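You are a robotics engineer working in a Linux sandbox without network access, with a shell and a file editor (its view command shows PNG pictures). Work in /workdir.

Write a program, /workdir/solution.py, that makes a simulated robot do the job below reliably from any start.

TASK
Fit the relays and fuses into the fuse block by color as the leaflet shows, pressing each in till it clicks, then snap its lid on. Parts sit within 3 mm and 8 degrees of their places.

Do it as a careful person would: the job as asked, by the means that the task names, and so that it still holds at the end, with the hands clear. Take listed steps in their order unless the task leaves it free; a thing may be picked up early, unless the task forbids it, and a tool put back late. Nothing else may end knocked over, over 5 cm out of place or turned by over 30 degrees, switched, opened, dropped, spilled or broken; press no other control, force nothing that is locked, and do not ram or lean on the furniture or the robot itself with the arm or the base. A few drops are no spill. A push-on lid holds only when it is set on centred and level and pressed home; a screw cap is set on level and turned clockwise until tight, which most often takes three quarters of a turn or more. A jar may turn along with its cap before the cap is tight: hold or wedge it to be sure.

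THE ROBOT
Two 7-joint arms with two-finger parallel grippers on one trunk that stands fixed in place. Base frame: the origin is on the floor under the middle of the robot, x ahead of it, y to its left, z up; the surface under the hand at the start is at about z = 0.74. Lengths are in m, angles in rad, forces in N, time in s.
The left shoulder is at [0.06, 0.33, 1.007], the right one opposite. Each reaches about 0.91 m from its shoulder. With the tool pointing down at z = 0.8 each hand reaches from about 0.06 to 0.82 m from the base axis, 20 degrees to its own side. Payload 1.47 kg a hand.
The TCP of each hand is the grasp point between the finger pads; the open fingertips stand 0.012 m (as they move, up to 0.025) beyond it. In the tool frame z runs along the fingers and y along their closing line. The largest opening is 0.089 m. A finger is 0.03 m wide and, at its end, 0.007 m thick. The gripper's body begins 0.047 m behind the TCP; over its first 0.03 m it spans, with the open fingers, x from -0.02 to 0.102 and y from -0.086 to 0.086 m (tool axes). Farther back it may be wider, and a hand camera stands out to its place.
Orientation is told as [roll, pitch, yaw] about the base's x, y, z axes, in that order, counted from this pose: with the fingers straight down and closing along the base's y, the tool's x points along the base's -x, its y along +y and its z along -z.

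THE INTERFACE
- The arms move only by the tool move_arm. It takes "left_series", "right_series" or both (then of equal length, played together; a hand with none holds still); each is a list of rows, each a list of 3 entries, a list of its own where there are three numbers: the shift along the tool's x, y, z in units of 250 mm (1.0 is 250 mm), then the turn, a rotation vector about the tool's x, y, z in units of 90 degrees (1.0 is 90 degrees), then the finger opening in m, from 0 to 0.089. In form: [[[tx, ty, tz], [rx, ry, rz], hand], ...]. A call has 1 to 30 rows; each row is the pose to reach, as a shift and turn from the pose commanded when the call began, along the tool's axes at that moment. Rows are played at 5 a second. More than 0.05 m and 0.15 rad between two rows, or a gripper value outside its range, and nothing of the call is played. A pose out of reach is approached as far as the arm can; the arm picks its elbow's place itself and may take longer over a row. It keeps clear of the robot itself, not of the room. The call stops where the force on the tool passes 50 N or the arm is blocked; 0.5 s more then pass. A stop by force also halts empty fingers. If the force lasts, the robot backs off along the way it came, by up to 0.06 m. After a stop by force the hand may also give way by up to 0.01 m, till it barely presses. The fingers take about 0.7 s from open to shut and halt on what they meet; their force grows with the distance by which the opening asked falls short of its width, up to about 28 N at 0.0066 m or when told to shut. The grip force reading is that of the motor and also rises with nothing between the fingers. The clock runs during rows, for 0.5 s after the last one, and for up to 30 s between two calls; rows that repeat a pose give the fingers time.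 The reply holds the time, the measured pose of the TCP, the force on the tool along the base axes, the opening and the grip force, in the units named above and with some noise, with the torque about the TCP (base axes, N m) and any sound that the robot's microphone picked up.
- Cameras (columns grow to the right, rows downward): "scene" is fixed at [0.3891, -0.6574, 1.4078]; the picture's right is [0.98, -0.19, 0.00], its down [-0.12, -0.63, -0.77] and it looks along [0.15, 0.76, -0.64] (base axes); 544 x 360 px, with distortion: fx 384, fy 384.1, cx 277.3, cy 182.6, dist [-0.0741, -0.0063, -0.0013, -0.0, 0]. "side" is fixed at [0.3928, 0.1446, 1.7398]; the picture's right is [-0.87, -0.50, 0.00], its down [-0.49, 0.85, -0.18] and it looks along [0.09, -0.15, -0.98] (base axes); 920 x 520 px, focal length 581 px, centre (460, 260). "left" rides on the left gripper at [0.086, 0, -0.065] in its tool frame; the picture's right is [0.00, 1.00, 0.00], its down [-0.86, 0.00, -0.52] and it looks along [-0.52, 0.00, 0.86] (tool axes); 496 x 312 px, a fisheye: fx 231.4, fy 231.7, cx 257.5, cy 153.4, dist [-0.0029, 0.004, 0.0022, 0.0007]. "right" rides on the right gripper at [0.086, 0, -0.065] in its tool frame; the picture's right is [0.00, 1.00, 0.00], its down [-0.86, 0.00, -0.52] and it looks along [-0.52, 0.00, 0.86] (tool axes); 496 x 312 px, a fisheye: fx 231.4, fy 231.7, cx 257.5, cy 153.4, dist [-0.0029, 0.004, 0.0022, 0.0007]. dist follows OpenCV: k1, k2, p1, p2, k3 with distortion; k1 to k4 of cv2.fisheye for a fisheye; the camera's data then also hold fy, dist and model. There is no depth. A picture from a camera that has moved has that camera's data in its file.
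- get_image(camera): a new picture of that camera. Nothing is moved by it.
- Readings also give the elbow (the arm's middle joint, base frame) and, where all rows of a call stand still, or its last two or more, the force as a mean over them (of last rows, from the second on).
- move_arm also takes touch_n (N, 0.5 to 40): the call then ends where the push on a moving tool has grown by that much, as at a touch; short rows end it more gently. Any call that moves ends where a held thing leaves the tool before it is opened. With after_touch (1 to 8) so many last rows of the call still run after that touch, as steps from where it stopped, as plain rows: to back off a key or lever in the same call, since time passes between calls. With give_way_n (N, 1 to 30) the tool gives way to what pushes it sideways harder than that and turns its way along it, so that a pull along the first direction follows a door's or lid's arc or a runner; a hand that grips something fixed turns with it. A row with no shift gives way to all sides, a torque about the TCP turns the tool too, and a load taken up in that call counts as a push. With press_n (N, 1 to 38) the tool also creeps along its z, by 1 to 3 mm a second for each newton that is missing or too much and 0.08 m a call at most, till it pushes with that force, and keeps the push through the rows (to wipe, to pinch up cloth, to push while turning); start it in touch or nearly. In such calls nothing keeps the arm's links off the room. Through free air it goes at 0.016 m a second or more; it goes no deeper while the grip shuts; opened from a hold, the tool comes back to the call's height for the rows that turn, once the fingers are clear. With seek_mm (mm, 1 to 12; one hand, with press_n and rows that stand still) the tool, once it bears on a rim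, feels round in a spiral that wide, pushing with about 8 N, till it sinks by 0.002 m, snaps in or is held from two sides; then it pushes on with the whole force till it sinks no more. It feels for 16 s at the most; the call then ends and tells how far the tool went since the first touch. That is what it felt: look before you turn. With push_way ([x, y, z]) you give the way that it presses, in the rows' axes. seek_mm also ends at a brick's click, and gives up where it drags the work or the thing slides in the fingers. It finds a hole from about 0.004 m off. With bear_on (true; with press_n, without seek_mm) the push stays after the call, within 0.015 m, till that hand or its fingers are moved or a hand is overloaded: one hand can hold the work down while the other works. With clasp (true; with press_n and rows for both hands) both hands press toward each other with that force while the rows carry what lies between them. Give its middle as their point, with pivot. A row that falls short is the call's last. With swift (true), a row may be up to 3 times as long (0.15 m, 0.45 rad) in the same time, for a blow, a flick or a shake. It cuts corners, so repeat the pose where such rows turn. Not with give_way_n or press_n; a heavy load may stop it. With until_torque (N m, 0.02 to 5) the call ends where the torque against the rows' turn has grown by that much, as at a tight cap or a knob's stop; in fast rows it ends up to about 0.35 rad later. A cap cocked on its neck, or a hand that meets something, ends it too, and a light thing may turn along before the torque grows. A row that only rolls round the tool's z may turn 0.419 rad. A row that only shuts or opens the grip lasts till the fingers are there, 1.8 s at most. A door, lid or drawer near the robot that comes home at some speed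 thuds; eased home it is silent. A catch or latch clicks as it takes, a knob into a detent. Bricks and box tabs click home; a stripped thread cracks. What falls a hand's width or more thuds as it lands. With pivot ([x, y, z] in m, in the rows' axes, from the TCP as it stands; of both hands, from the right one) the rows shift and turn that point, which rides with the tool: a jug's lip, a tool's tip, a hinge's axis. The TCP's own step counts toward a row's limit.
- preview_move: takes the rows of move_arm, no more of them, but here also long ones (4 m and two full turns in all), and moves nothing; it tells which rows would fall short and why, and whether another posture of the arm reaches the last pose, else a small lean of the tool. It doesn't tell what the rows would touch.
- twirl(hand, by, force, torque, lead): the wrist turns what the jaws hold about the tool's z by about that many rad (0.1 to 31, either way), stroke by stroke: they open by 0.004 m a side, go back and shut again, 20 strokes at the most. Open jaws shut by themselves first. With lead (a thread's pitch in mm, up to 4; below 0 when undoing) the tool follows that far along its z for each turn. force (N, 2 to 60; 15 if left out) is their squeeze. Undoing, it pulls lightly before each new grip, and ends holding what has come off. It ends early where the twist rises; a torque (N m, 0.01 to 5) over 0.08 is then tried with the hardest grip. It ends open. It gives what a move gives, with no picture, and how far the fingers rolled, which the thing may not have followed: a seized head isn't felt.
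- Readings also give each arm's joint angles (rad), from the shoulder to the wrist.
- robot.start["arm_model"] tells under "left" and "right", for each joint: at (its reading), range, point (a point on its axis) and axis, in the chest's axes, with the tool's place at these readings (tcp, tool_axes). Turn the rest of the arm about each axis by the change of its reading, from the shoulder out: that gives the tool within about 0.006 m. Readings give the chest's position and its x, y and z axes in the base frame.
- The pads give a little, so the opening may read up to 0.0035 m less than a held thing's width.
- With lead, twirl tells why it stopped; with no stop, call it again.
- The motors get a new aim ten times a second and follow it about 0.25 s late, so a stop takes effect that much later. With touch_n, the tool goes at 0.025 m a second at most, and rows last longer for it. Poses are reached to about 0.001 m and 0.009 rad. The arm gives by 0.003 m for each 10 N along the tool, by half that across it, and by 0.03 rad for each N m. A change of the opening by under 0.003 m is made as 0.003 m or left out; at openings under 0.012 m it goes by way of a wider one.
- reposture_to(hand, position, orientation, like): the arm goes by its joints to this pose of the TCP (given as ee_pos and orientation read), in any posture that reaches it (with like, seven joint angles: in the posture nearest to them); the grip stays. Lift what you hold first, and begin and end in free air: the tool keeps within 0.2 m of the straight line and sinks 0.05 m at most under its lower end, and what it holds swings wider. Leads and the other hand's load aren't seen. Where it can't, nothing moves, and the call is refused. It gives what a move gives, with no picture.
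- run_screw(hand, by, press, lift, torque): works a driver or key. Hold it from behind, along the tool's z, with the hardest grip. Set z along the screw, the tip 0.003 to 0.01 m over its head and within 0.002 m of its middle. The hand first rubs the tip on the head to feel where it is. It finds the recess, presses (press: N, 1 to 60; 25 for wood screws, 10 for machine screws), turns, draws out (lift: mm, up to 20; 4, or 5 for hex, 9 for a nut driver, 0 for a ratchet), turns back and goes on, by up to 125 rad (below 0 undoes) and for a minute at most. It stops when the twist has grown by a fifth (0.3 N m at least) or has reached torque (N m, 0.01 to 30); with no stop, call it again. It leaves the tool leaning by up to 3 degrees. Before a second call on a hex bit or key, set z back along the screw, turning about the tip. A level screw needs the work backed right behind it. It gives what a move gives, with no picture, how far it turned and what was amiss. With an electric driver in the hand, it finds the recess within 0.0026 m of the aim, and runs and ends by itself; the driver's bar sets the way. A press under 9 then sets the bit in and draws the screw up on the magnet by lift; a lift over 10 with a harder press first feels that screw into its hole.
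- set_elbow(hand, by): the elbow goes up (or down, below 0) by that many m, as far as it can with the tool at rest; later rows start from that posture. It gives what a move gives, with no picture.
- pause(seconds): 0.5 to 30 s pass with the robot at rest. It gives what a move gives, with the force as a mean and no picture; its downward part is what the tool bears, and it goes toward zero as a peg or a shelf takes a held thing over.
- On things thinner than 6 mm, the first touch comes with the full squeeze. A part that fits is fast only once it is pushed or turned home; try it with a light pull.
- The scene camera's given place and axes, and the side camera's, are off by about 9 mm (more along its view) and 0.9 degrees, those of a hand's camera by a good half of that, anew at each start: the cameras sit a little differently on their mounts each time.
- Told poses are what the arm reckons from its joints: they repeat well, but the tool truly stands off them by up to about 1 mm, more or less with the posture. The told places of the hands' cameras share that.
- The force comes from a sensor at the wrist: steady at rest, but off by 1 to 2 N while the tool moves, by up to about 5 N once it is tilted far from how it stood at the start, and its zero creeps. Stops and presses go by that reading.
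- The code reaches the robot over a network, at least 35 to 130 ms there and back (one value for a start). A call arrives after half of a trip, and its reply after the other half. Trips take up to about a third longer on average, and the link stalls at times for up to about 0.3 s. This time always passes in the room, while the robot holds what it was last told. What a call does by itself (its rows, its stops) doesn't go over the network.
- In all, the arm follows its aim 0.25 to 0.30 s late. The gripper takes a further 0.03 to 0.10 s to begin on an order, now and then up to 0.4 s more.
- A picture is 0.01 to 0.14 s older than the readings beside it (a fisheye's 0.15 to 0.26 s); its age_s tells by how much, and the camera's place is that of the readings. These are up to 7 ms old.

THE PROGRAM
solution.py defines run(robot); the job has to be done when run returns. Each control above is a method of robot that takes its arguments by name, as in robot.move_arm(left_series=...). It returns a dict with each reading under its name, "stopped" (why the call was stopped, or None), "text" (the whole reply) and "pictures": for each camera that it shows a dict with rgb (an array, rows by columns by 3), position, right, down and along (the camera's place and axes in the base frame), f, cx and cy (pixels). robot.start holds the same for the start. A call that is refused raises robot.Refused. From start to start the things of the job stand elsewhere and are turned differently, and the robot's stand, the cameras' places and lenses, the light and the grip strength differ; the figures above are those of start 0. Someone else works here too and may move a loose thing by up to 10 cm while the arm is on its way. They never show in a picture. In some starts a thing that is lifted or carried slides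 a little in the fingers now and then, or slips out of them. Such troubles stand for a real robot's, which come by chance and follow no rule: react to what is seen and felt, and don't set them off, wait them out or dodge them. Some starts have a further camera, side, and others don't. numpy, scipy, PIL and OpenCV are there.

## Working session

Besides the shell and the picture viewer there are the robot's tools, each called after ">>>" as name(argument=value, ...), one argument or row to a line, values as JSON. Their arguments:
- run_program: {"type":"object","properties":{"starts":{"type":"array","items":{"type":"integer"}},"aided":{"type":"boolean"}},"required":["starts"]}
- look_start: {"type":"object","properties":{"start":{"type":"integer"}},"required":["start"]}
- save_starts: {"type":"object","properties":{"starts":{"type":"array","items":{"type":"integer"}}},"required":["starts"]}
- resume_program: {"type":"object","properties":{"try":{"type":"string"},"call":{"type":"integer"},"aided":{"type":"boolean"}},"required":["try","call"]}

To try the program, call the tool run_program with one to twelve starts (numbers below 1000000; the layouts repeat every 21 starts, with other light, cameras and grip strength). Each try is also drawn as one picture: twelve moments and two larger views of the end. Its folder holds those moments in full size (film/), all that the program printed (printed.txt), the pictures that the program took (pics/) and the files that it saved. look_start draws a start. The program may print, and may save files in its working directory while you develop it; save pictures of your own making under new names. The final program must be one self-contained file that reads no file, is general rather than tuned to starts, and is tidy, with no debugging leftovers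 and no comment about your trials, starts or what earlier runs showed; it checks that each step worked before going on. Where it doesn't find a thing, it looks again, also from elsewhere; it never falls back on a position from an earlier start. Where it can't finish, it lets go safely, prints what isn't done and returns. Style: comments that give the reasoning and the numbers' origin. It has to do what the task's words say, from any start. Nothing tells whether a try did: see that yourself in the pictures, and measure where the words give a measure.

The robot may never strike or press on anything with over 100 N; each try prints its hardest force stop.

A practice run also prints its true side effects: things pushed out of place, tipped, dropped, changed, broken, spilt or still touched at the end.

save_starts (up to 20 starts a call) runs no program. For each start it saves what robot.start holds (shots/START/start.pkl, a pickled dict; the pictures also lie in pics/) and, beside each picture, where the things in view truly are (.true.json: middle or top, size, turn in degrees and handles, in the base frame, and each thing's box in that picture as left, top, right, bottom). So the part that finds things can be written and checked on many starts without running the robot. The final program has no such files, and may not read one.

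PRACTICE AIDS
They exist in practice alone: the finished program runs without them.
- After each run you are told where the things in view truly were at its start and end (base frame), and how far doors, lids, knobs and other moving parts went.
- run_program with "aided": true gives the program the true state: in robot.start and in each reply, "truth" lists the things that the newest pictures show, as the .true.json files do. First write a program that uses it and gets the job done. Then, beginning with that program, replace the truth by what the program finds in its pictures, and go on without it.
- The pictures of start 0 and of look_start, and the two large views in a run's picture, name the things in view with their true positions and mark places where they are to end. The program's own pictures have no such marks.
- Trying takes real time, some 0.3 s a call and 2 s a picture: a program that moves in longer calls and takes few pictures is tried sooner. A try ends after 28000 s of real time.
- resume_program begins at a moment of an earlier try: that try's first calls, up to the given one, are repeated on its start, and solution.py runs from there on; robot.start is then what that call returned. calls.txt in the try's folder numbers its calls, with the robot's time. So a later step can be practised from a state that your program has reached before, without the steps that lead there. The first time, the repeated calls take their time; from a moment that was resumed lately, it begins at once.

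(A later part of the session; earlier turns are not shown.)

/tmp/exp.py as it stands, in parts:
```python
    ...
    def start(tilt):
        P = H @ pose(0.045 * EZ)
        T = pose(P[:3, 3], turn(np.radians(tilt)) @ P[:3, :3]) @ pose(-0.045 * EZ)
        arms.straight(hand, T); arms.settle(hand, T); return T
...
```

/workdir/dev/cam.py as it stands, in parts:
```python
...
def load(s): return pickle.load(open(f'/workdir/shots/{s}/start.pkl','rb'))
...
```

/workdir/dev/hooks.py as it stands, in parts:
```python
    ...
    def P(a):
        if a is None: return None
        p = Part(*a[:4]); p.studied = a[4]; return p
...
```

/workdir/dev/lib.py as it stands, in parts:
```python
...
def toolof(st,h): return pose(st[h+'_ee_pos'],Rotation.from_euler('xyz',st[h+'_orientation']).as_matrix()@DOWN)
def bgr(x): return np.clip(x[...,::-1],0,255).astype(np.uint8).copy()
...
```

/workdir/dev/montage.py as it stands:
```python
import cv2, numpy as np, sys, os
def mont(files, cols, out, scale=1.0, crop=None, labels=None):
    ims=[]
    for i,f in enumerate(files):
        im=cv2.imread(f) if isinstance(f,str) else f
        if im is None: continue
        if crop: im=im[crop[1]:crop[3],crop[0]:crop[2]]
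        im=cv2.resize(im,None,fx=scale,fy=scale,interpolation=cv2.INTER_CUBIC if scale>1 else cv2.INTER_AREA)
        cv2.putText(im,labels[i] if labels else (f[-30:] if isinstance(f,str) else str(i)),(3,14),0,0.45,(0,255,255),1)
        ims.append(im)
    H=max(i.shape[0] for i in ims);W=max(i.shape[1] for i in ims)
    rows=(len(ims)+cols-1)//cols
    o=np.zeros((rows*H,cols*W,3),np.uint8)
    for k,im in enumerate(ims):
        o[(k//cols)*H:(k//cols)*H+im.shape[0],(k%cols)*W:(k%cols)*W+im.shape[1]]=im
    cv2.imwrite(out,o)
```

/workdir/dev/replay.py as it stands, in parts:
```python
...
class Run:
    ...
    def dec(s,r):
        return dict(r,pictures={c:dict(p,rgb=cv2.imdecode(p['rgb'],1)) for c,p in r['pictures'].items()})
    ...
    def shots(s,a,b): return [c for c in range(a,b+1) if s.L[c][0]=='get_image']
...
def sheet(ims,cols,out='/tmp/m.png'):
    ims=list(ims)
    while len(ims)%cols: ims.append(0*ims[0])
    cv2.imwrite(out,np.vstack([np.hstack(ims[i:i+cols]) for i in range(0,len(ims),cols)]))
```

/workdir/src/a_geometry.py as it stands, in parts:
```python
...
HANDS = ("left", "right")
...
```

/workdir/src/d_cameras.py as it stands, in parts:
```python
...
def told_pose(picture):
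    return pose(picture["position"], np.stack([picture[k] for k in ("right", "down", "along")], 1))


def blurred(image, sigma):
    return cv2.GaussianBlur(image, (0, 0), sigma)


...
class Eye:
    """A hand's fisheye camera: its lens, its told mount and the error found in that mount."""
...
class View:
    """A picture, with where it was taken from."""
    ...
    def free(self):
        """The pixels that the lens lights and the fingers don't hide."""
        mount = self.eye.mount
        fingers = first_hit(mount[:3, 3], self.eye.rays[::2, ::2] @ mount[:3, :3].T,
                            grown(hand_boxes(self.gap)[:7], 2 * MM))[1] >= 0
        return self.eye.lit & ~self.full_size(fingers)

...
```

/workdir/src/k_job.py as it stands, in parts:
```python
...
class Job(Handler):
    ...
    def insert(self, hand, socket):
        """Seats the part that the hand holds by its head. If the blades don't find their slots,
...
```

```bash
cd /workdir; export OMP_NUM_THREADS=1 OPENBLAS_NUM_THREADS=1; cat > /tmp/a.py <<'E'
import sys; sys.path.insert(0,'/workdir/dev')
import pickle,numpy as np
L=pickle.load(open('/workdir/runs/025_start30/log.pkl','rb'))
m=L[0][2]['arm_model']['left']
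print([j['range'] for j in m['joints']] if 'joints' in m else m)
for c in list(range(3568,3590))+list(range(3610,3620)):
    n,k,r=L[c]
    if isinstance(r,dict) and 'left_joint angles' in r: print(c,n,r['left_ee_pos'],r['left_joint angles'],r['left_elbow'])
E
python /tmp/a.py; grep -c reposture runs/025*/debug.txt; grep -h "refused" runs/02*/debug.txt | grep TROUBLE | cut -c6- | sort | uniq -c
```

```text
{'at': [1.457, -0.69988, -0.8142, 2.10173, -0.48974, 1.56469, -2.36265], 'range': [[-3.05433, 3.05433], [-2.02458, 2.05949], [-3.05433, 3.05433], [-0.05236, 3.15905], [-3.05433, 3.05433], [-1.65806, 3.10669], [-3.05433, 3.05433]], 'point': [[0.06, 0.33, 0.0], [0.06, 0.33, 0.0], [0.0386, 0.5175, 0.2241], [0.0796, 0.4944, 0.2473], [0.3491, 0.2793, 0.3137], [0.3491, 0.2793, 0.3137], [0.4034, 0.2261, 0.2167]], 'axis': [[0.0, 0.0, -1.0], [0.9935, 0.1135, 0.0], [0.0731, -0.6399, -0.765], [0.6188, 0.6306, -0.4684], [-0.7115, 0.7027, 0.0061], [0.7027, 0.7115, 0.0023], [-0.0016, -0.0017, 1.0]], 'slides': [False, False, False, False, False, False, False], 'tcp': [0.4036, 0.2263, 0.0669], 'tool_axes': [[-1.0, 0.0003, -0.0016], [0.0003, 1.0, 0.0017], [0.0016, 0.0017, -1.0]]}
3568 move_arm [0.7148, 0.1225, 0.8508] [0.412, 0.719, -0.138, 1.417, 0.11, 0.808, -0.536] [0.2761, 0.2439, 1.1931]
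3570 move_arm [0.7317, 0.136, 0.8343] [0.112, 0.984, 0.33, 0.979, -0.298, 1.194, -2.836] [0.328, 0.283, 1.1279]
3571 move_arm [0.735, 0.1391, 0.8337] [-0.105, 1.201, 0.972, 0.848, -0.895, 1.412, -3.061] [0.3472, 0.317, 1.0851]
3572 set_elbow [0.7349, 0.139, 0.8336] [-0.103, 1.201, 0.969, 0.848, -0.894, 1.412, -3.061] [0.3471, 0.3159, 1.085]
3573 move_arm [0.7349, 0.1389, 0.8335] [-0.103, 1.201, 0.969, 0.848, -0.894, 1.412, -3.061] [0.3471, 0.3159, 1.085]
3575 move_arm [0.7354, 0.1377, 0.8322] [-0.096, 1.204, 0.963, 0.838, -0.892, 1.412, -3.046] [0.3469, 0.3141, 1.084]
3576 move_arm [0.7354, 0.1376, 0.8322] [-0.096, 1.204, 0.963, 0.838, -0.89, 1.412, -3.037] [0.3469, 0.3141, 1.084]
3577 move_arm [0.7345, 0.138, 0.8332] [-0.089, 1.21, 0.965, 0.815, -0.883, 1.429, -3.056] [0.3469, 0.3119, 1.082]
3578 move_arm [0.7355, 0.139, 0.7658] [-0.105, 1.283, 0.916, 0.885, -0.913, 1.295, -3.03] [0.353, 0.3191, 1.0599]
3579 move_arm [0.7353, 0.1381, 0.7671] [-0.105, 1.279, 0.916, 0.887, -0.911, 1.297, -3.019] [0.353, 0.3188, 1.0612]
3580 move_arm [0.7349, 0.1371, 0.7655] [-0.105, 1.281, 0.916, 0.888, -0.913, 1.295, -3.025] [0.3531, 0.319, 1.06]
3581 move_arm [0.7352, 0.1381, 0.7655] [-0.105, 1.281, 0.916, 0.887, -0.913, 1.295, -3.028] [0.3531, 0.319, 1.06]
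3582 move_arm [0.7353, 0.1382, 0.7669] [-0.105, 1.279, 0.916, 0.887, -0.913, 1.297, -3.028] [0.3531, 0.319, 1.06]
3583 move_arm [0.7355, 0.1387, 0.767] [-0.106, 1.281, 0.918, 0.883, -0.908, 1.297, -3.032] [0.3531, 0.319, 1.06]
3584 move_arm [0.7351, 0.1385, 0.8353] [-0.091, 1.19, 0.935, 0.836, -0.855, 1.408, -3.058] [0.3458, 0.3139, 1.0871]
3585 move_arm [0.343, 0.1427, 0.8353] [-1.347, 0.574, 1.895, 2.639, -0.754, 0.86, -1.984] [0.1411, 0.461, 1.2619]
3586 set_elbow [0.3433, 0.1426, 0.8363] [-1.785, 0.29, 2.342, 2.676, -0.335, 0.695, -2.3] [0.086, 0.3861, 1.298]
3587 move_arm [0.3717, 0.3749, 0.9588] [-2.562, 0.656, 2.519, 2.534, -0.391, 1.199, -0.541] [-0.0451, 0.4349, 1.2651]
3588 move_arm [0.3795, 0.45, 0.9997] [-2.642, 0.635, 2.447, 2.372, -0.407, 1.299, 0.019] [-0.0479, 0.4269, 1.267]
3589 set_elbow [0.3797, 0.4498, 0.9999] [-2.946, 0.522, 2.674, 2.377, -0.232, 1.244, -0.145] [-0.039, 0.374, 1.284]
3611 move_arm [0.3413, 0.1571, 0.837] [-2.051, 0.286, 2.574, 2.712, -0.243, 0.684, -0.049] [0.067, 0.3789, 1.3009]
3612 set_elbow [0.3411, 0.157, 0.8374] [-2.051, 0.286, 2.576, 2.712, -0.243, 0.686, -0.047] [0.0658, 0.379, 1.301]
3613 move_arm [0.3618, 0.3121, 0.9229] [-2.424, 0.658, 2.527, 2.653, -0.401, 1.086, 0.042] [-0.0298, 0.4479, 1.2651]
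3614 move_arm [0.3603, 0.3136, 0.8995] [-2.183, 0.759, 2.285, 2.677, -0.621, 1.108, -0.967] [-0.009, 0.4971, 1.243]
3615 set_elbow [0.3603, 0.3128, 0.8996] [-2.96, 0.51, 3.018, 2.716, -0.075, 0.935, -1.419] [-0.0349, 0.3541, 1.288]
3616 move_arm [0.3807, 0.4507, 1.0] [-2.639, 0.62, 2.44, 2.36, -0.396, 1.306, 0.005] [-0.0438, 0.4261, 1.269]
3617 set_elbow [0.3802, 0.4507, 0.9995] [-2.943, 0.518, 2.67, 2.375, -0.237, 1.244, -0.147] [-0.0379, 0.3742, 1.285]
3618 reposture_to [0.38, 0.4502, 1.0003] [-0.126, -0.469, -0.201, 2.382, -0.094, 1.218, -0.278] [-0.0272, 0.3299, 1.292]
3619 move_arm [0.3608, 0.313, 0.8986] [0.307, -0.513, -0.244, 2.712, -0.154, 0.941, -1.351] [-0.031, 0.372, 1.2871]
runs/025_start21/debug.txt:1
runs/025_start23/debug.txt:0
runs/025_start25/debug.txt:0
runs/025_start27/debug.txt:0
runs/025_start29/debug.txt:0
runs/025_start30/debug.txt:17
runs/025_start34/debug.txt:0
runs/025_start35/debug.txt:1
      5 TROUBLE blue part reposture_to was refused: it found no way there; nothing moved
```

>>> save_starts(
  starts=[1000,1001,1002,1003,1004,1005,1006,1007,1008,1009,1010,1011,1012,1013,1014,1015,1016,1017,1018,1019],
)

```text
shots/1000: start.pkl, pics/000_scene.true.json, pics/000_right.true.json, pics/000_left.true.json, pics/000_side.true.json
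shots/1001: start.pkl, pics/000_scene.true.json, pics/000_right.true.json, pics/000_left.true.json, pics/000_side.true.json
shots/1002: start.pkl, pics/000_scene.true.json, pics/000_right.true.json, pics/000_left.true.json, pics/000_side.true.json
shots/1003: start.pkl, pics/000_scene.true.json, pics/000_right.true.json, pics/000_left.true.json, pics/000_side.true.json
shots/1004: start.pkl, pics/000_scene.true.json, pics/000_right.true.json, pics/000_left.true.json, pics/000_side.true.json
shots/1005: start.pkl, pics/000_scene.true.json, pics/000_right.true.json, pics/000_left.true.json, pics/000_side.true.json
shots/1006: start.pkl, pics/000_scene.true.json, pics/000_right.true.json, pics/000_left.true.json, pics/000_side.true.json
shots/1007: start.pkl, pics/000_scene.true.json, pics/000_right.true.json, pics/000_left.true.json, pics/000_side.true.json
shots/1008: start.pkl, pics/000_scene.true.json, pics/000_right.true.json, pics/000_left.true.json, pics/000_side.true.json
shots/1009: start.pkl, pics/000_scene.true.json, pics/000_right.true.json, pics/000_left.true.json, pics/000_side.true.json
shots/1010: start.pkl, pics/000_scene.true.json, pics/000_right.true.json, pics/000_left.true.json, pics/000_side.true.json
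shots/1011: start.pkl, pics/000_scene.true.json, pics/000_right.true.json, pics/000_left.true.json, pics/000_side.true.json
shots/1012: start.pkl, pics/000_scene.true.json, pics/000_right.true.json, pics/000_left.true.json, pics/000_side.true.json
shots/1013: start.pkl, pics/000_scene.true.json, pics/000_right.true.json, pics/000_left.true.json, pics/000_side.true.json
shots/1014: start.pkl, pics/000_scene.true.json, pics/000_right.true.json, pics/000_left.true.json, pics/000_side.true.json
shots/1015: start.pkl, pics/000_scene.true.json, pics/000_right.true.json, pics/000_left.true.json, pics/000_side.true.json
shots/1016: start.pkl, pics/000_scene.true.json, pics/000_right.true.json, pics/000_left.true.json, pics/000_side.true.json
shots/1017: start.pkl, pics/000_scene.true.json, pics/000_right.true.json, pics/000_left.true.json, pics/000_side.true.json
shots/1018: start.pkl, pics/000_scene.true.json, pics/000_right.true.json, pics/000_left.true.json, pics/000_side.true.json
shots/1019: start.pkl, pics/000_scene.true.json, pics/000_right.true.json, pics/000_left.true.json, pics/000_side.true.json
```

>>> save_starts(
  starts=[1020,1021,1022,1023,1024,1025,1026,1027,1028,1029,1030,1031,1032,1033,1034,1035,1036,1037,1038,1039],
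)

```text
shots/1020: start.pkl, pics/000_scene.true.json, pics/000_right.true.json, pics/000_left.true.json, pics/000_side.true.json
shots/1021: start.pkl, pics/000_scene.true.json, pics/000_right.true.json, pics/000_left.true.json, pics/000_side.true.json
shots/1022: start.pkl, pics/000_scene.true.json, pics/000_right.true.json, pics/000_left.true.json, pics/000_side.true.json
shots/1023: start.pkl, pics/000_scene.true.json, pics/000_right.true.json, pics/000_left.true.json, pics/000_side.true.json
shots/1024: start.pkl, pics/000_scene.true.json, pics/000_right.true.json, pics/000_left.true.json, pics/000_side.true.json
shots/1025: start.pkl, pics/000_scene.true.json, pics/000_right.true.json, pics/000_left.true.json, pics/000_side.true.json
shots/1026: start.pkl, pics/000_scene.true.json, pics/000_right.true.json, pics/000_left.true.json, pics/000_side.true.json
shots/1027: start.pkl, pics/000_scene.true.json, pics/000_right.true.json, pics/000_left.true.json, pics/000_side.true.json
shots/1028: start.pkl, pics/000_scene.true.json, pics/000_right.true.json, pics/000_left.true.json, pics/000_side.true.json
shots/1029: start.pkl, pics/000_scene.true.json, pics/000_right.true.json, pics/000_left.true.json, pics/000_side.true.json
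shots/1030: start.pkl, pics/000_scene.true.json, pics/000_right.true.json, pics/000_left.true.json, pics/000_side.true.json
shots/1031: start.pkl, pics/000_scene.true.json, pics/000_right.true.json, pics/000_left.true.json, pics/000_side.true.json
shots/1032: start.pkl, pics/000_scene.true.json, pics/000_right.true.json, pics/000_left.true.json, pics/000_side.true.json
shots/1033: start.pkl, pics/000_scene.true.json, pics/000_right.true.json, pics/000_left.true.json, pics/000_side.true.json
shots/1034: start.pkl, pics/000_scene.true.json, pics/000_right.true.json, pics/000_left.true.json, pics/000_side.true.json
shots/1035: start.pkl, pics/000_scene.true.json, pics/000_right.true.json, pics/000_left.true.json, pics/000_side.true.json
shots/1036: start.pkl, pics/000_scene.true.json, pics/000_right.true.json, pics/000_left.true.json, pics/000_side.true.json
shots/1037: start.pkl, pics/000_scene.true.json, pics/000_right.true.json, pics/000_left.true.json, pics/000_side.true.json
shots/1038: start.pkl, pics/000_scene.true.json, pics/000_right.true.json, pics/000_left.true.json, pics/000_side.true.json
shots/1039: start.pkl, pics/000_scene.true.json, pics/000_right.true.json, pics/000_left.true.json, pics/000_side.true.json
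```

>>> save_starts(
  starts=[1040,1041,1042,1043,1044,1045,1046,1047,1048,1049,1050,1051,1052,1053,1054,1055,1056,1057,1058,1059],
)

```text
shots/1040: start.pkl, pics/000_scene.true.json, pics/000_right.true.json, pics/000_left.true.json, pics/000_side.true.json
shots/1041: start.pkl, pics/000_scene.true.json, pics/000_right.true.json, pics/000_left.true.json, pics/000_side.true.json
shots/1042: start.pkl, pics/000_scene.true.json, pics/000_right.true.json, pics/000_left.true.json, pics/000_side.true.json
shots/1043: start.pkl, pics/000_scene.true.json, pics/000_right.true.json, pics/000_left.true.json, pics/000_side.true.json
shots/1044: start.pkl, pics/000_scene.true.json, pics/000_right.true.json, pics/000_left.true.json, pics/000_side.true.json
shots/1045: start.pkl, pics/000_scene.true.json, pics/000_right.true.json, pics/000_left.true.json, pics/000_side.true.json
shots/1046: start.pkl, pics/000_scene.true.json, pics/000_right.true.json, pics/000_left.true.json, pics/000_side.true.json
shots/1047: start.pkl, pics/000_scene.true.json, pics/000_right.true.json, pics/000_left.true.json, pics/000_side.true.json
shots/1048: start.pkl, pics/000_scene.true.json, pics/000_right.true.json, pics/000_left.true.json, pics/000_side.true.json
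shots/1049: start.pkl, pics/000_scene.true.json, pics/000_right.true.json, pics/000_left.true.json, pics/000_side.true.json
shots/1050: start.pkl, pics/000_scene.true.json, pics/000_right.true.json, pics/000_left.true.json, pics/000_side.true.json
shots/1051: start.pkl, pics/000_scene.true.json, pics/000_right.true.json, pics/000_left.true.json, pics/000_side.true.json
shots/1052: start.pkl, pics/000_scene.true.json, pics/000_right.true.json, pics/000_left.true.json, pics/000_side.true.json
shots/1053: start.pkl, pics/000_scene.true.json, pics/000_right.true.json, pics/000_left.true.json, pics/000_side.true.json
shots/1054: start.pkl, pics/000_scene.true.json, pics/000_right.true.json, pics/000_left.true.json, pics/000_side.true.json
shots/1055: start.pkl, pics/000_scene.true.json, pics/000_right.true.json, pics/000_left.true.json, pics/000_side.true.json
shots/1056: start.pkl, pics/000_scene.true.json, pics/000_right.true.json, pics/000_left.true.json, pics/000_side.true.json
shots/1057: start.pkl, pics/000_scene.true.json, pics/000_right.true.json, pics/000_left.true.json, pics/000_side.true.json
shots/1058: start.pkl, pics/000_scene.true.json, pics/000_right.true.json, pics/000_left.true.json, pics/000_side.true.json
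shots/1059: start.pkl, pics/000_scene.true.json, pics/000_right.true.json, pics/000_left.true.json, pics/000_side.true.json
```

>>> save_starts(
  starts=[1060,1061,1062,1063,1064,1065,1066,1067,1068,1069,1070,1071,1072,1073,1074,1075,1076,1077,1078,1079],
)

```text
shots/1060: start.pkl, pics/000_scene.true.json, pics/000_right.true.json, pics/000_left.true.json, pics/000_side.true.json
shots/1061: start.pkl, pics/000_scene.true.json, pics/000_right.true.json, pics/000_left.true.json, pics/000_side.true.json
shots/1062: start.pkl, pics/000_scene.true.json, pics/000_right.true.json, pics/000_left.true.json, pics/000_side.true.json
shots/1063: start.pkl, pics/000_scene.true.json, pics/000_right.true.json, pics/000_left.true.json, pics/000_side.true.json
shots/1064: start.pkl, pics/000_scene.true.json, pics/000_right.true.json, pics/000_left.true.json, pics/000_side.true.json
shots/1065: start.pkl, pics/000_scene.true.json, pics/000_right.true.json, pics/000_left.true.json, pics/000_side.true.json
shots/1066: start.pkl, pics/000_scene.true.json, pics/000_right.true.json, pics/000_left.true.json, pics/000_side.true.json
shots/1067: start.pkl, pics/000_scene.true.json, pics/000_right.true.json, pics/000_left.true.json, pics/000_side.true.json
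shots/1068: start.pkl, pics/000_scene.true.json, pics/000_right.true.json, pics/000_left.true.json, pics/000_side.true.json
shots/1069: start.pkl, pics/000_scene.true.json, pics/000_right.true.json, pics/000_left.true.json, pics/000_side.true.json
shots/1070: start.pkl, pics/000_scene.true.json, pics/000_right.true.json, pics/000_left.true.json, pics/000_side.true.json
shots/1071: start.pkl, pics/000_scene.true.json, pics/000_right.true.json, pics/000_left.true.json, pics/000_side.true.json
shots/1072: start.pkl, pics/000_scene.true.json, pics/000_right.true.json, pics/000_left.true.json, pics/000_side.true.json
shots/1073: start.pkl, pics/000_scene.true.json, pics/000_right.true.json, pics/000_left.true.json, pics/000_side.true.json
shots/1074: start.pkl, pics/000_scene.true.json, pics/000_right.true.json, pics/000_left.true.json, pics/000_side.true.json
shots/1075: start.pkl, pics/000_scene.true.json, pics/000_right.true.json, pics/000_left.true.json, pics/000_side.true.json
shots/1076: start.pkl, pics/000_scene.true.json, pics/000_right.true.json, pics/000_left.true.json, pics/000_side.true.json
shots/1077: start.pkl, pics/000_scene.true.json, pics/000_right.true.json, pics/000_left.true.json, pics/000_side.true.json
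shots/1078: start.pkl, pics/000_scene.true.json, pics/000_right.true.json, pics/000_left.true.json, pics/000_side.true.json
shots/1079: start.pkl, pics/000_scene.true.json, pics/000_right.true.json, pics/000_left.true.json, pics/000_side.true.json
```

>>> save_starts(
  starts=[1080,1081,1082,1083,1084,1085,1086,1087,1088,1089,1090,1091,1092,1093,1094,1095,1096,1097,1098,1099],
)

```text
shots/1080: start.pkl, pics/000_scene.true.json, pics/000_right.true.json, pics/000_left.true.json, pics/000_side.true.json
shots/1081: start.pkl, pics/000_scene.true.json, pics/000_right.true.json, pics/000_left.true.json, pics/000_side.true.json
shots/1082: start.pkl, pics/000_scene.true.json, pics/000_right.true.json, pics/000_left.true.json, pics/000_side.true.json
shots/1083: start.pkl, pics/000_scene.true.json, pics/000_right.true.json, pics/000_left.true.json, pics/000_side.true.json
shots/1084: start.pkl, pics/000_scene.true.json, pics/000_right.true.json, pics/000_left.true.json, pics/000_side.true.json
shots/1085: start.pkl, pics/000_scene.true.json, pics/000_right.true.json, pics/000_left.true.json, pics/000_side.true.json
shots/1086: start.pkl, pics/000_scene.true.json, pics/000_right.true.json, pics/000_left.true.json, pics/000_side.true.json
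shots/1087: start.pkl, pics/000_scene.true.json, pics/000_right.true.json, pics/000_left.true.json, pics/000_side.true.json
shots/1088: start.pkl, pics/000_scene.true.json, pics/000_right.true.json, pics/000_left.true.json, pics/000_side.true.json
shots/1089: start.pkl, pics/000_scene.true.json, pics/000_right.true.json, pics/000_left.true.json, pics/000_side.true.json
shots/1090: start.pkl, pics/000_scene.true.json, pics/000_right.true.json, pics/000_left.true.json, pics/000_side.true.json
shots/1091: start.pkl, pics/000_scene.true.json, pics/000_right.true.json, pics/000_left.true.json, pics/000_side.true.json
shots/1092: start.pkl, pics/000_scene.true.json, pics/000_right.true.json, pics/000_left.true.json, pics/000_side.true.json
shots/1093: start.pkl, pics/000_scene.true.json, pics/000_right.true.json, pics/000_left.true.json, pics/000_side.true.json
shots/1094: start.pkl, pics/000_scene.true.json, pics/000_right.true.json, pics/000_left.true.json, pics/000_side.true.json
shots/1095: start.pkl, pics/000_scene.true.json, pics/000_right.true.json, pics/000_left.true.json, pics/000_side.true.json
shots/1096: start.pkl, pics/000_scene.true.json, pics/000_right.true.json, pics/000_left.true.json, pics/000_side.true.json
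shots/1097: start.pkl, pics/000_scene.true.json, pics/000_right.true.json, pics/000_left.true.json, pics/000_side.true.json
shots/1098: start.pkl, pics/000_scene.true.json, pics/000_right.true.json, pics/000_left.true.json, pics/000_side.true.json
shots/1099: start.pkl, pics/000_scene.true.json, pics/000_right.true.json, pics/000_left.true.json, pics/000_side.true.json
```

```bash
cd /workdir; export OMP_NUM_THREADS=1 OPENBLAS_NUM_THREADS=1; df -h . | tail -1; cat > dev/t_cast.py <<'E'
from lib import *
rows=[]
for s in list(range(40))+list(range(1000,1100)):
    st=pickle.load(open(f'/workdir/shots/{s}/start.pkl','rb'))
    for h in list(st['pictures']):
        p=st['pictures'][h]; rgb=p['rgb'].astype(np.float32)
        if h in HANDS:
            e=Eye(p,toolof(st,h)); v=View(e,p,st[h+'_finger_gap']); rays=e.rays; free=v.free()
        else:
            u,w=np.meshgrid(np.arange(rgb.shape[1]),np.arange(rgb.shape[0])); rays=np.dstack([(u-p['cx'])/p['f'],(w-p['cy'])/p['f'],np.ones(u.shape)]); free=True
        T=told_pose(p); rays=rays@T[:3,:3].T; d=(0.74-T[2,3])/np.minimum(rays[...,2],-1e-3); P=T[:3,3]+rays*d[...,None]
        m=free&(P[...,0]>.3)&(P[...,0]<.72)&(abs(P[...,1])<.38)
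        sm=blurred(rgb,.7); px=sm[m]; g=px.mean(1); k=g>0.6*np.percentile(g,75); px=px[k]
        w=np.median(px,0)
        grain=np.median(np.abs((rgb-blurred(rgb,1.5))[m][k][:,1]))
        gy=blurred(rgb[...,1],.5); gr=np.hypot(*np.gradient(gy))[m]; gr2=np.hypot(*np.gradient(blurred(gy,2)))[m]
        sharp=np.percentile(gr,99)/np.percentile(gr2,99)
        dark=np.percentile(sm[m].mean(1),3)
        rows.append((s,h,*w,np.log(w[0]/w[2]),np.log(w[0]/w[1]),(px.max(1)>250).mean(),grain,sharp,dark/w.mean()))
pickle.dump(rows,open('/tmp/cast.pkl','wb'))
names='R G B warm rg clip grain sharp dark'.split()
for grp in (HANDS,('scene','side')):
    R=[r for r in rows if r[1] in grp]; A=np.array([r[2:] for r in R],float)
    print(grp,len(R)); print(names); print(np.percentile(A,[0,2,10,50,90,98,100],axis=0).round(2))
    med=np.median(A,0); mad=1.48*np.median(abs(A-med),0)+1e-3; mad[5]=.08
    for r,a in zip(R,A):
        z=(a-med)/mad
        if abs(z).max()>3.3: print(r[0],r[1],a.round(2),[names[i] for i in np.where(abs(z)>3.3)[0]])
E
python dev/t_cast.py
```

```text
/dev/vda        252G  4.7G   77G   6% /
('left', 'right') 280
['R', 'G', 'B', 'warm', 'rg', 'clip', 'grain', 'sharp', 'dark']
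[[127.44 115.52  89.59   0.19   0.03   0.     1.14   1.62   0.16]
 [144.39 126.32  97.07   0.21   0.06   0.     1.43   1.68   0.17]
 [159.32 140.31 111.41   0.26   0.08   0.     1.58   1.82   0.19]
 [184.72 162.3  130.85   0.33   0.12   0.     2.08   2.09   0.22]
 [207.68 186.73 153.21   0.41   0.16   0.     2.61   2.41   0.31]
 [222.5  200.24 168.5    0.47   0.19   0.01   2.8    2.6    0.36]
 [253.68 238.61 195.31   0.98   0.54   0.74   3.17   2.74   0.43]]
14 right [186.05 161.82 131.67   0.35   0.14   0.     1.57   2.     0.36] ['dark']
14 left [185.78 164.14 132.53   0.34   0.12   0.     1.75   2.26   0.35] ['dark']
30 right [241.65 140.61  90.38   0.98   0.54   0.25   2.01   2.07   0.19] ['warm', 'rg']
37 right [201.09 170.44 134.01   0.41   0.17   0.     2.1    2.39   0.37] ['dark']
1001 right [172.28 144.81 112.24   0.43   0.17   0.     1.65   2.12   0.35] ['dark']
1006 right [183.47 167.43 142.21   0.25   0.09   0.     1.95   2.23   0.35] ['dark']
1022 left [202.51 182.42 145.34   0.33   0.1    0.     1.94   2.08   0.38] ['dark']
1024 right [170.93 154.27 126.64   0.3    0.1    0.     1.7    2.21   0.4 ] ['dark']
1025 left [152.31 120.58  89.59   0.53   0.23   0.     1.49   1.94   0.16] ['warm', 'rg']
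1045 right [196.05 177.1  143.41   0.31   0.1    0.     2.39   2.15   0.43] ['dark']
1066 right [179.68 153.29 114.48   0.45   0.16   0.     1.86   2.21   0.36] ['dark']
1083 left [253.68 238.61 195.31   0.26   0.06   0.74   2.48   1.94   0.26] ['R', 'G', 'B', 'clip']
1087 right [198.   176.94 145.8    0.31   0.11   0.     2.59   2.22   0.36] ['dark']
('scene', 'side') 280
['R', 'G', 'B', 'warm', 'rg', 'clip', 'grain', 'sharp', 'dark']
[[115.73 100.96  77.56   0.1   -0.     0.     1.11   2.     0.16]
 [142.64 122.17  95.19   0.22   0.07   0.     1.43   2.17   0.17]
 [151.54 132.55 106.12   0.28   0.09   0.     1.65   2.28   0.19]
 [172.28 152.06 122.37   0.34   0.13   0.     2.41   2.6    0.23]
 [195.41 174.11 143.63   0.41   0.16   0.     3.04   3.06   0.33]
 [211.09 187.46 157.3    0.45   0.18   0.     3.51   3.3    0.36]
 [234.19 205.01 166.38   0.48   0.23   0.13   3.88   3.59   0.51]]
15 scene [164.63 160.83 133.49   0.21   0.02   0.     3.14   2.38   0.22] ['rg']
18 side [163.78 164.12 148.87   0.1   -0.     0.     1.52   2.92   0.27] ['warm', 'rg']
1039 side [184.4  159.28 137.46   0.29   0.15   0.     1.78   2.4    0.51] ['dark']
1064 side [187.46 154.41 120.95   0.44   0.19   0.     2.69   2.89   0.44] ['dark']
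1089 side [170.82 135.53 105.58   0.48   0.23   0.     2.27   3.52   0.3 ] ['rg']
1090 scene [234.19 205.01 162.45   0.37   0.13   0.04   3.02   2.51   0.32] ['R']
```

```bash
cd /workdir; export OMP_NUM_THREADS=1 OPENBLAS_NUM_THREADS=1; cat > /tmp/a.py <<'E'
import sys; sys.path.insert(0,'/workdir/dev')
from replay import *
ims=[]
for s,h in ((30,'right'),(30,'left'),(1083,'left'),(1083,'right'),(23,'right'),(1025,'left')):
    st=pickle.load(open(f'/workdir/shots/{s}/start.pkl','rb')); ims.append(bgr(st['pictures'][h]['rgb']))
r=Run('025_start30')
cs=[c for c in r.shots(1,101) if r.L[c][1]['camera']=='right']
for c in cs[1::2][:6]:
    ims.append(bgr(r.dec(r.L[c][2])['pictures']['right']['rgb']))
sheet(ims,3)
E
python /tmp/a.py
```

```text
(no output)
```

View /tmp/m.png

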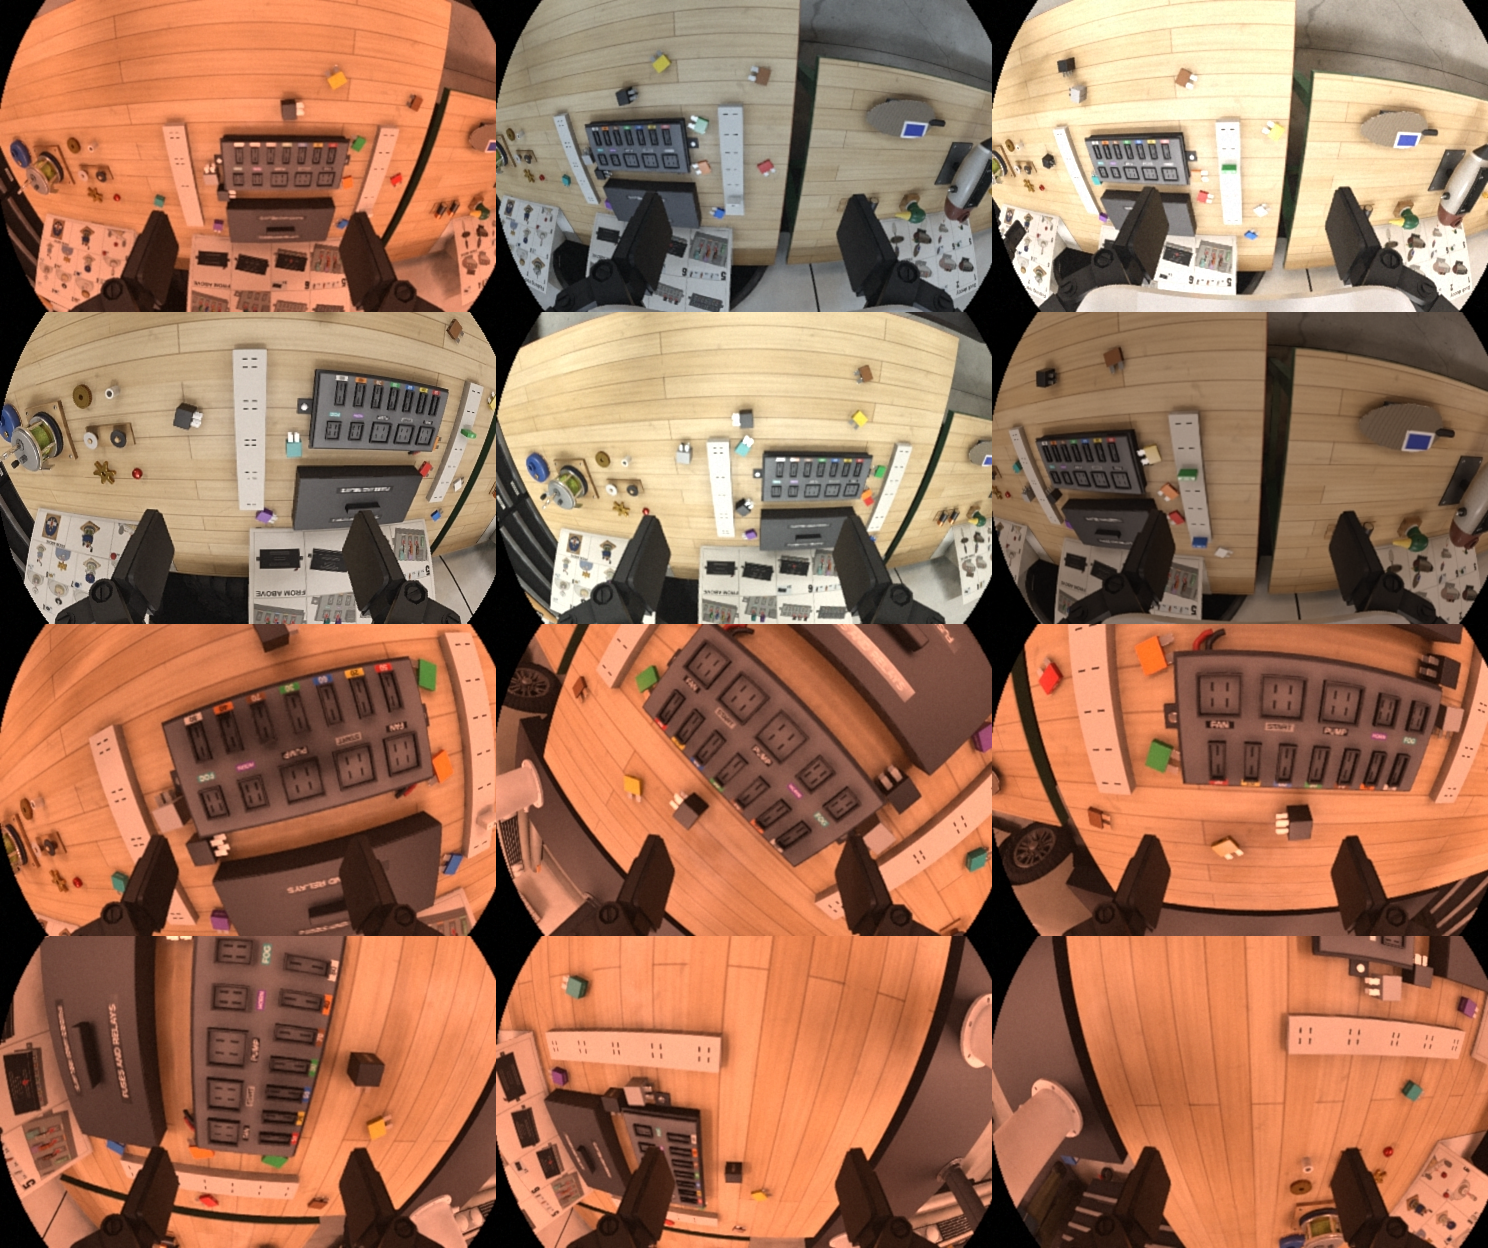

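```bash
cd /workdir; export OMP_NUM_THREADS=1 OPENBLAS_NUM_THREADS=1; cat dev/t_search.py; cat dev/data.py | head -60; ls dev; ls -la /workdir/cache 2>/dev/null | head
```

```text
import sys; sys.path.insert(0,'/workdir/dev')
from data import *
from multiprocessing import Pool
cv2.setNumThreads(1)
def err(part,TP):
    c=[t for t in TP if t['name'].split()[0]==part.kind]
    t=min(c,key=lambda t:np.linalg.norm(t['centre']-part.centre)); T=truepose(t)
    e=np.linalg.norm((T@part.shape.body[0])[:3,3]-part.centre)*1e3
    a=min(apart(T@pose(R=yawed(k*np.pi)),part.pose)[1] for k in(0,1))
    return e,np.degrees(a)
def job(d):
    D=Data(d); t0=time.time(); T=Table(D.block); T.log=[]
    T.map(D.calib+D.survey); TP=[t for t in D.things if ispart(t)]
    out='%s t=%.0f missing %s minscore %.2f'%(D.name,time.time()-t0,T.missing(),min(p.score for p in T.parts))
    E=[err(p,TP) for p in T.parts]
    out+=' med %.1f %.1f '%tuple(np.median(E,0))
    out+=' '.join('%s(%.2f %.1f %.0f)'%(p.kind,p.score,*e) for p,e in zip(T.parts,E) if e[0]>13 or p.score<.6)
    out+=' | false: '+' '.join('%s %.2f %s'%(p.kind,p.score,np.round((p.centre-D.block[:3,3])*100).astype(int)) for p in T.log if p not in T.parts and p.score>.3 and min(np.linalg.norm(t['centre']-p.centre) for t in TP)>.02)
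    print(out,flush=True)
    im=cv2.cvtColor((T.bare*128+T.top*127).astype(np.uint8),8); im[footprint(T.clutter,T.grid)]//=np.uint8([3,3,1])
    pickle.dump((T.block,T.lid,T.leaflet,T.strips,[(p.kind,p.pose,p.score) for p in T.parts],T.clutter,T.top,T.bare),open(f'/tmp/table{D.name}.pkl','wb'))
    return im[::-1,::-1].copy()
if __name__=='__main__':
    R=[d for d in RUNS if len(sys.argv)<2 or d.split('start')[-1] in sys.argv[1:]]
    mont(Pool(2).map(job,R,1),5,'/workdir/view/a.png',labels=[d.split('start')[-1] for d in R])
from lib import *
class Data:
    def __init__(s,d):
        L=getlog(d); st=L[0][2]; s.name=d.split('start')[-1]
        s.eyes={h:Eye(st['pictures'][h],toolof(st,h)) for h in HANDS}
        s.calib=[];s.survey=[];s.close=[];s.blocks={};cur=None;last=st
        for n,k,r in L[1:]:
            if n=='note':
                if k['tag']=='calibrate': cur=s.calib
                if k['tag']=='overlook': cur=s.survey; s.blocks[k['hand']]=k['block']; s.eyes[k['hand']].error=k['error']
                if k['tag']=='close': cur=[]; s.close.append((k['hand'],k['thing'],cur))
            elif n=='get_image' and cur is not None:
                h=k['camera']; v=View(s.eyes[h],r['pictures'][h],last[h+'_finger_gap']); v.truth=r.get('truth',[]); v.hand=h; cur.append(v)
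            elif isinstance(r,dict) and 't' in r: last=r
        s.block=s.blocks['right']
        s.things={}
        for v in s.calib+s.survey:
            for t in v.truth: s.things[t['name'],tuple(t['centre'])]=t
        s.things=list(s.things.values())
RUNS=sorted(glob.glob('/workdir/runs/01[45]_start*'),key=lambda d:int(d.split('start')[-1]))
def ispart(t): return t['name'].endswith(('fuse','relay'))
def truepose(t):
    sh=KINDS[t['name'].split()[0]][0]; a=np.radians(t['yaw'])
    if t['tilt']<45: R=yawed(a+np.pi/2)
    else:
        tl=np.radians(t['tilt']); z=np.array([-np.cos(a)*np.sin(tl),-np.sin(a)*np.sin(tl),np.cos(tl)]); x=np.array([-np.sin(a),np.cos(a),0]); R=np.stack([x,np.cross(z,x),z],1)
    c=np.array(t['centre'],float)
    if t['tilt']==90 and t['foot_top_z'][1]-0.74<sh.size[1]+.001: c[2]=0.74+sh.size[1]/2
    return pose(c,R)@pose(-sh.hull[0][:3,3])
def truelid(t): return pose([*t['centre'][:2],0.74],yawed(np.radians(t['yaw']+90)))
def truestrips(B): return [B@pose([0.053,s*0.205,-0.03]) for s in(1,-1)]
def statics(D,lid=True):
    K=[(b,'wood') for b in placed(D.block,[box((-350,600),(-700,330),(-60,-30))])]+[(b,'dark') for b in placed(D.block,BLOCK_BOXES[:3])]
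    if lid:
        K+=[(b,'paper') for S in truestrips(D.block) for b in placed(S,[STRIP_BOX])]
        for t in D.things:
            if t['name']=='fuse block lid': l=t
            if 'leaflet' in t['name']: K+=[(b,'paper') for b in placed(pose([*t['centre'][:2],.74],yawed(np.radians(t['yaw']+90)))@pose(-.0965*EX,LEAFLET_LEAN),[LEAFLET_FACE])]
        K+=[(b,'dark') for b in placed(truelid(l),LID_BOXES)]
    return K
def overlay(v,items,scale=2,centre=None,r=48):
    im=cv2.resize(bgr(v.rgb),None,fx=scale,fy=scale,interpolation=cv2.INTER_CUBIC)
    for boxes,col in items:
        for b in boxes:
            c=corners(b)
            for i in range(8):
                for k in(1,2,4):
                    if not i&k:
                        u=(v.project(np.linspace(c[i],c[i|k],8))+.5)*scale-.5
                        cv2.polylines(im,[np.round(u*16).astype(np.int32)],False,col,1,cv2.LINE_AA,4)
    if centre is not None:
        u=np.clip(((v.project(centre))*scale).astype(int),0,[im.shape[1],im.shape[0]]); R=int(r*scale)
        im=cv2.copyMakeBorder(im,R,R,R,R,0)[u[1]:u[1]+2*R,u[0]:u[0]+2*R]
    return im
def loadtable(D):
    T=Table(D.block); T.log=[]
    _,T.lid,T.leaflet,T.strips,P,T.clutter,T.top,T.bare=pickle.load(open(f'/tmp/table{D.name}.pkl','rb'))
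    T.found=[Part(*p) for p in P]
    T.board=upright_box(T.grid[T.top]-0.02*EZ,0,0.02); return T
def data(s): return Data([d for d in RUNS if d.endswith('start%d'%s)][0])
ba.py
base.py
build.sh
calls.py
cam.py
collect.py
colours.pkl
data.py
ed.py
exp.py
he0.pkl
hooks.py
lib.py
logwrap.py
meas.py
meas2.py
meas3.py
montage.py
pics.py
replay.py
resume.py
t1.py
t_calib.py
t_cast.py
t_close.py
t_search.py
t_slide.py
v_measure.py
```

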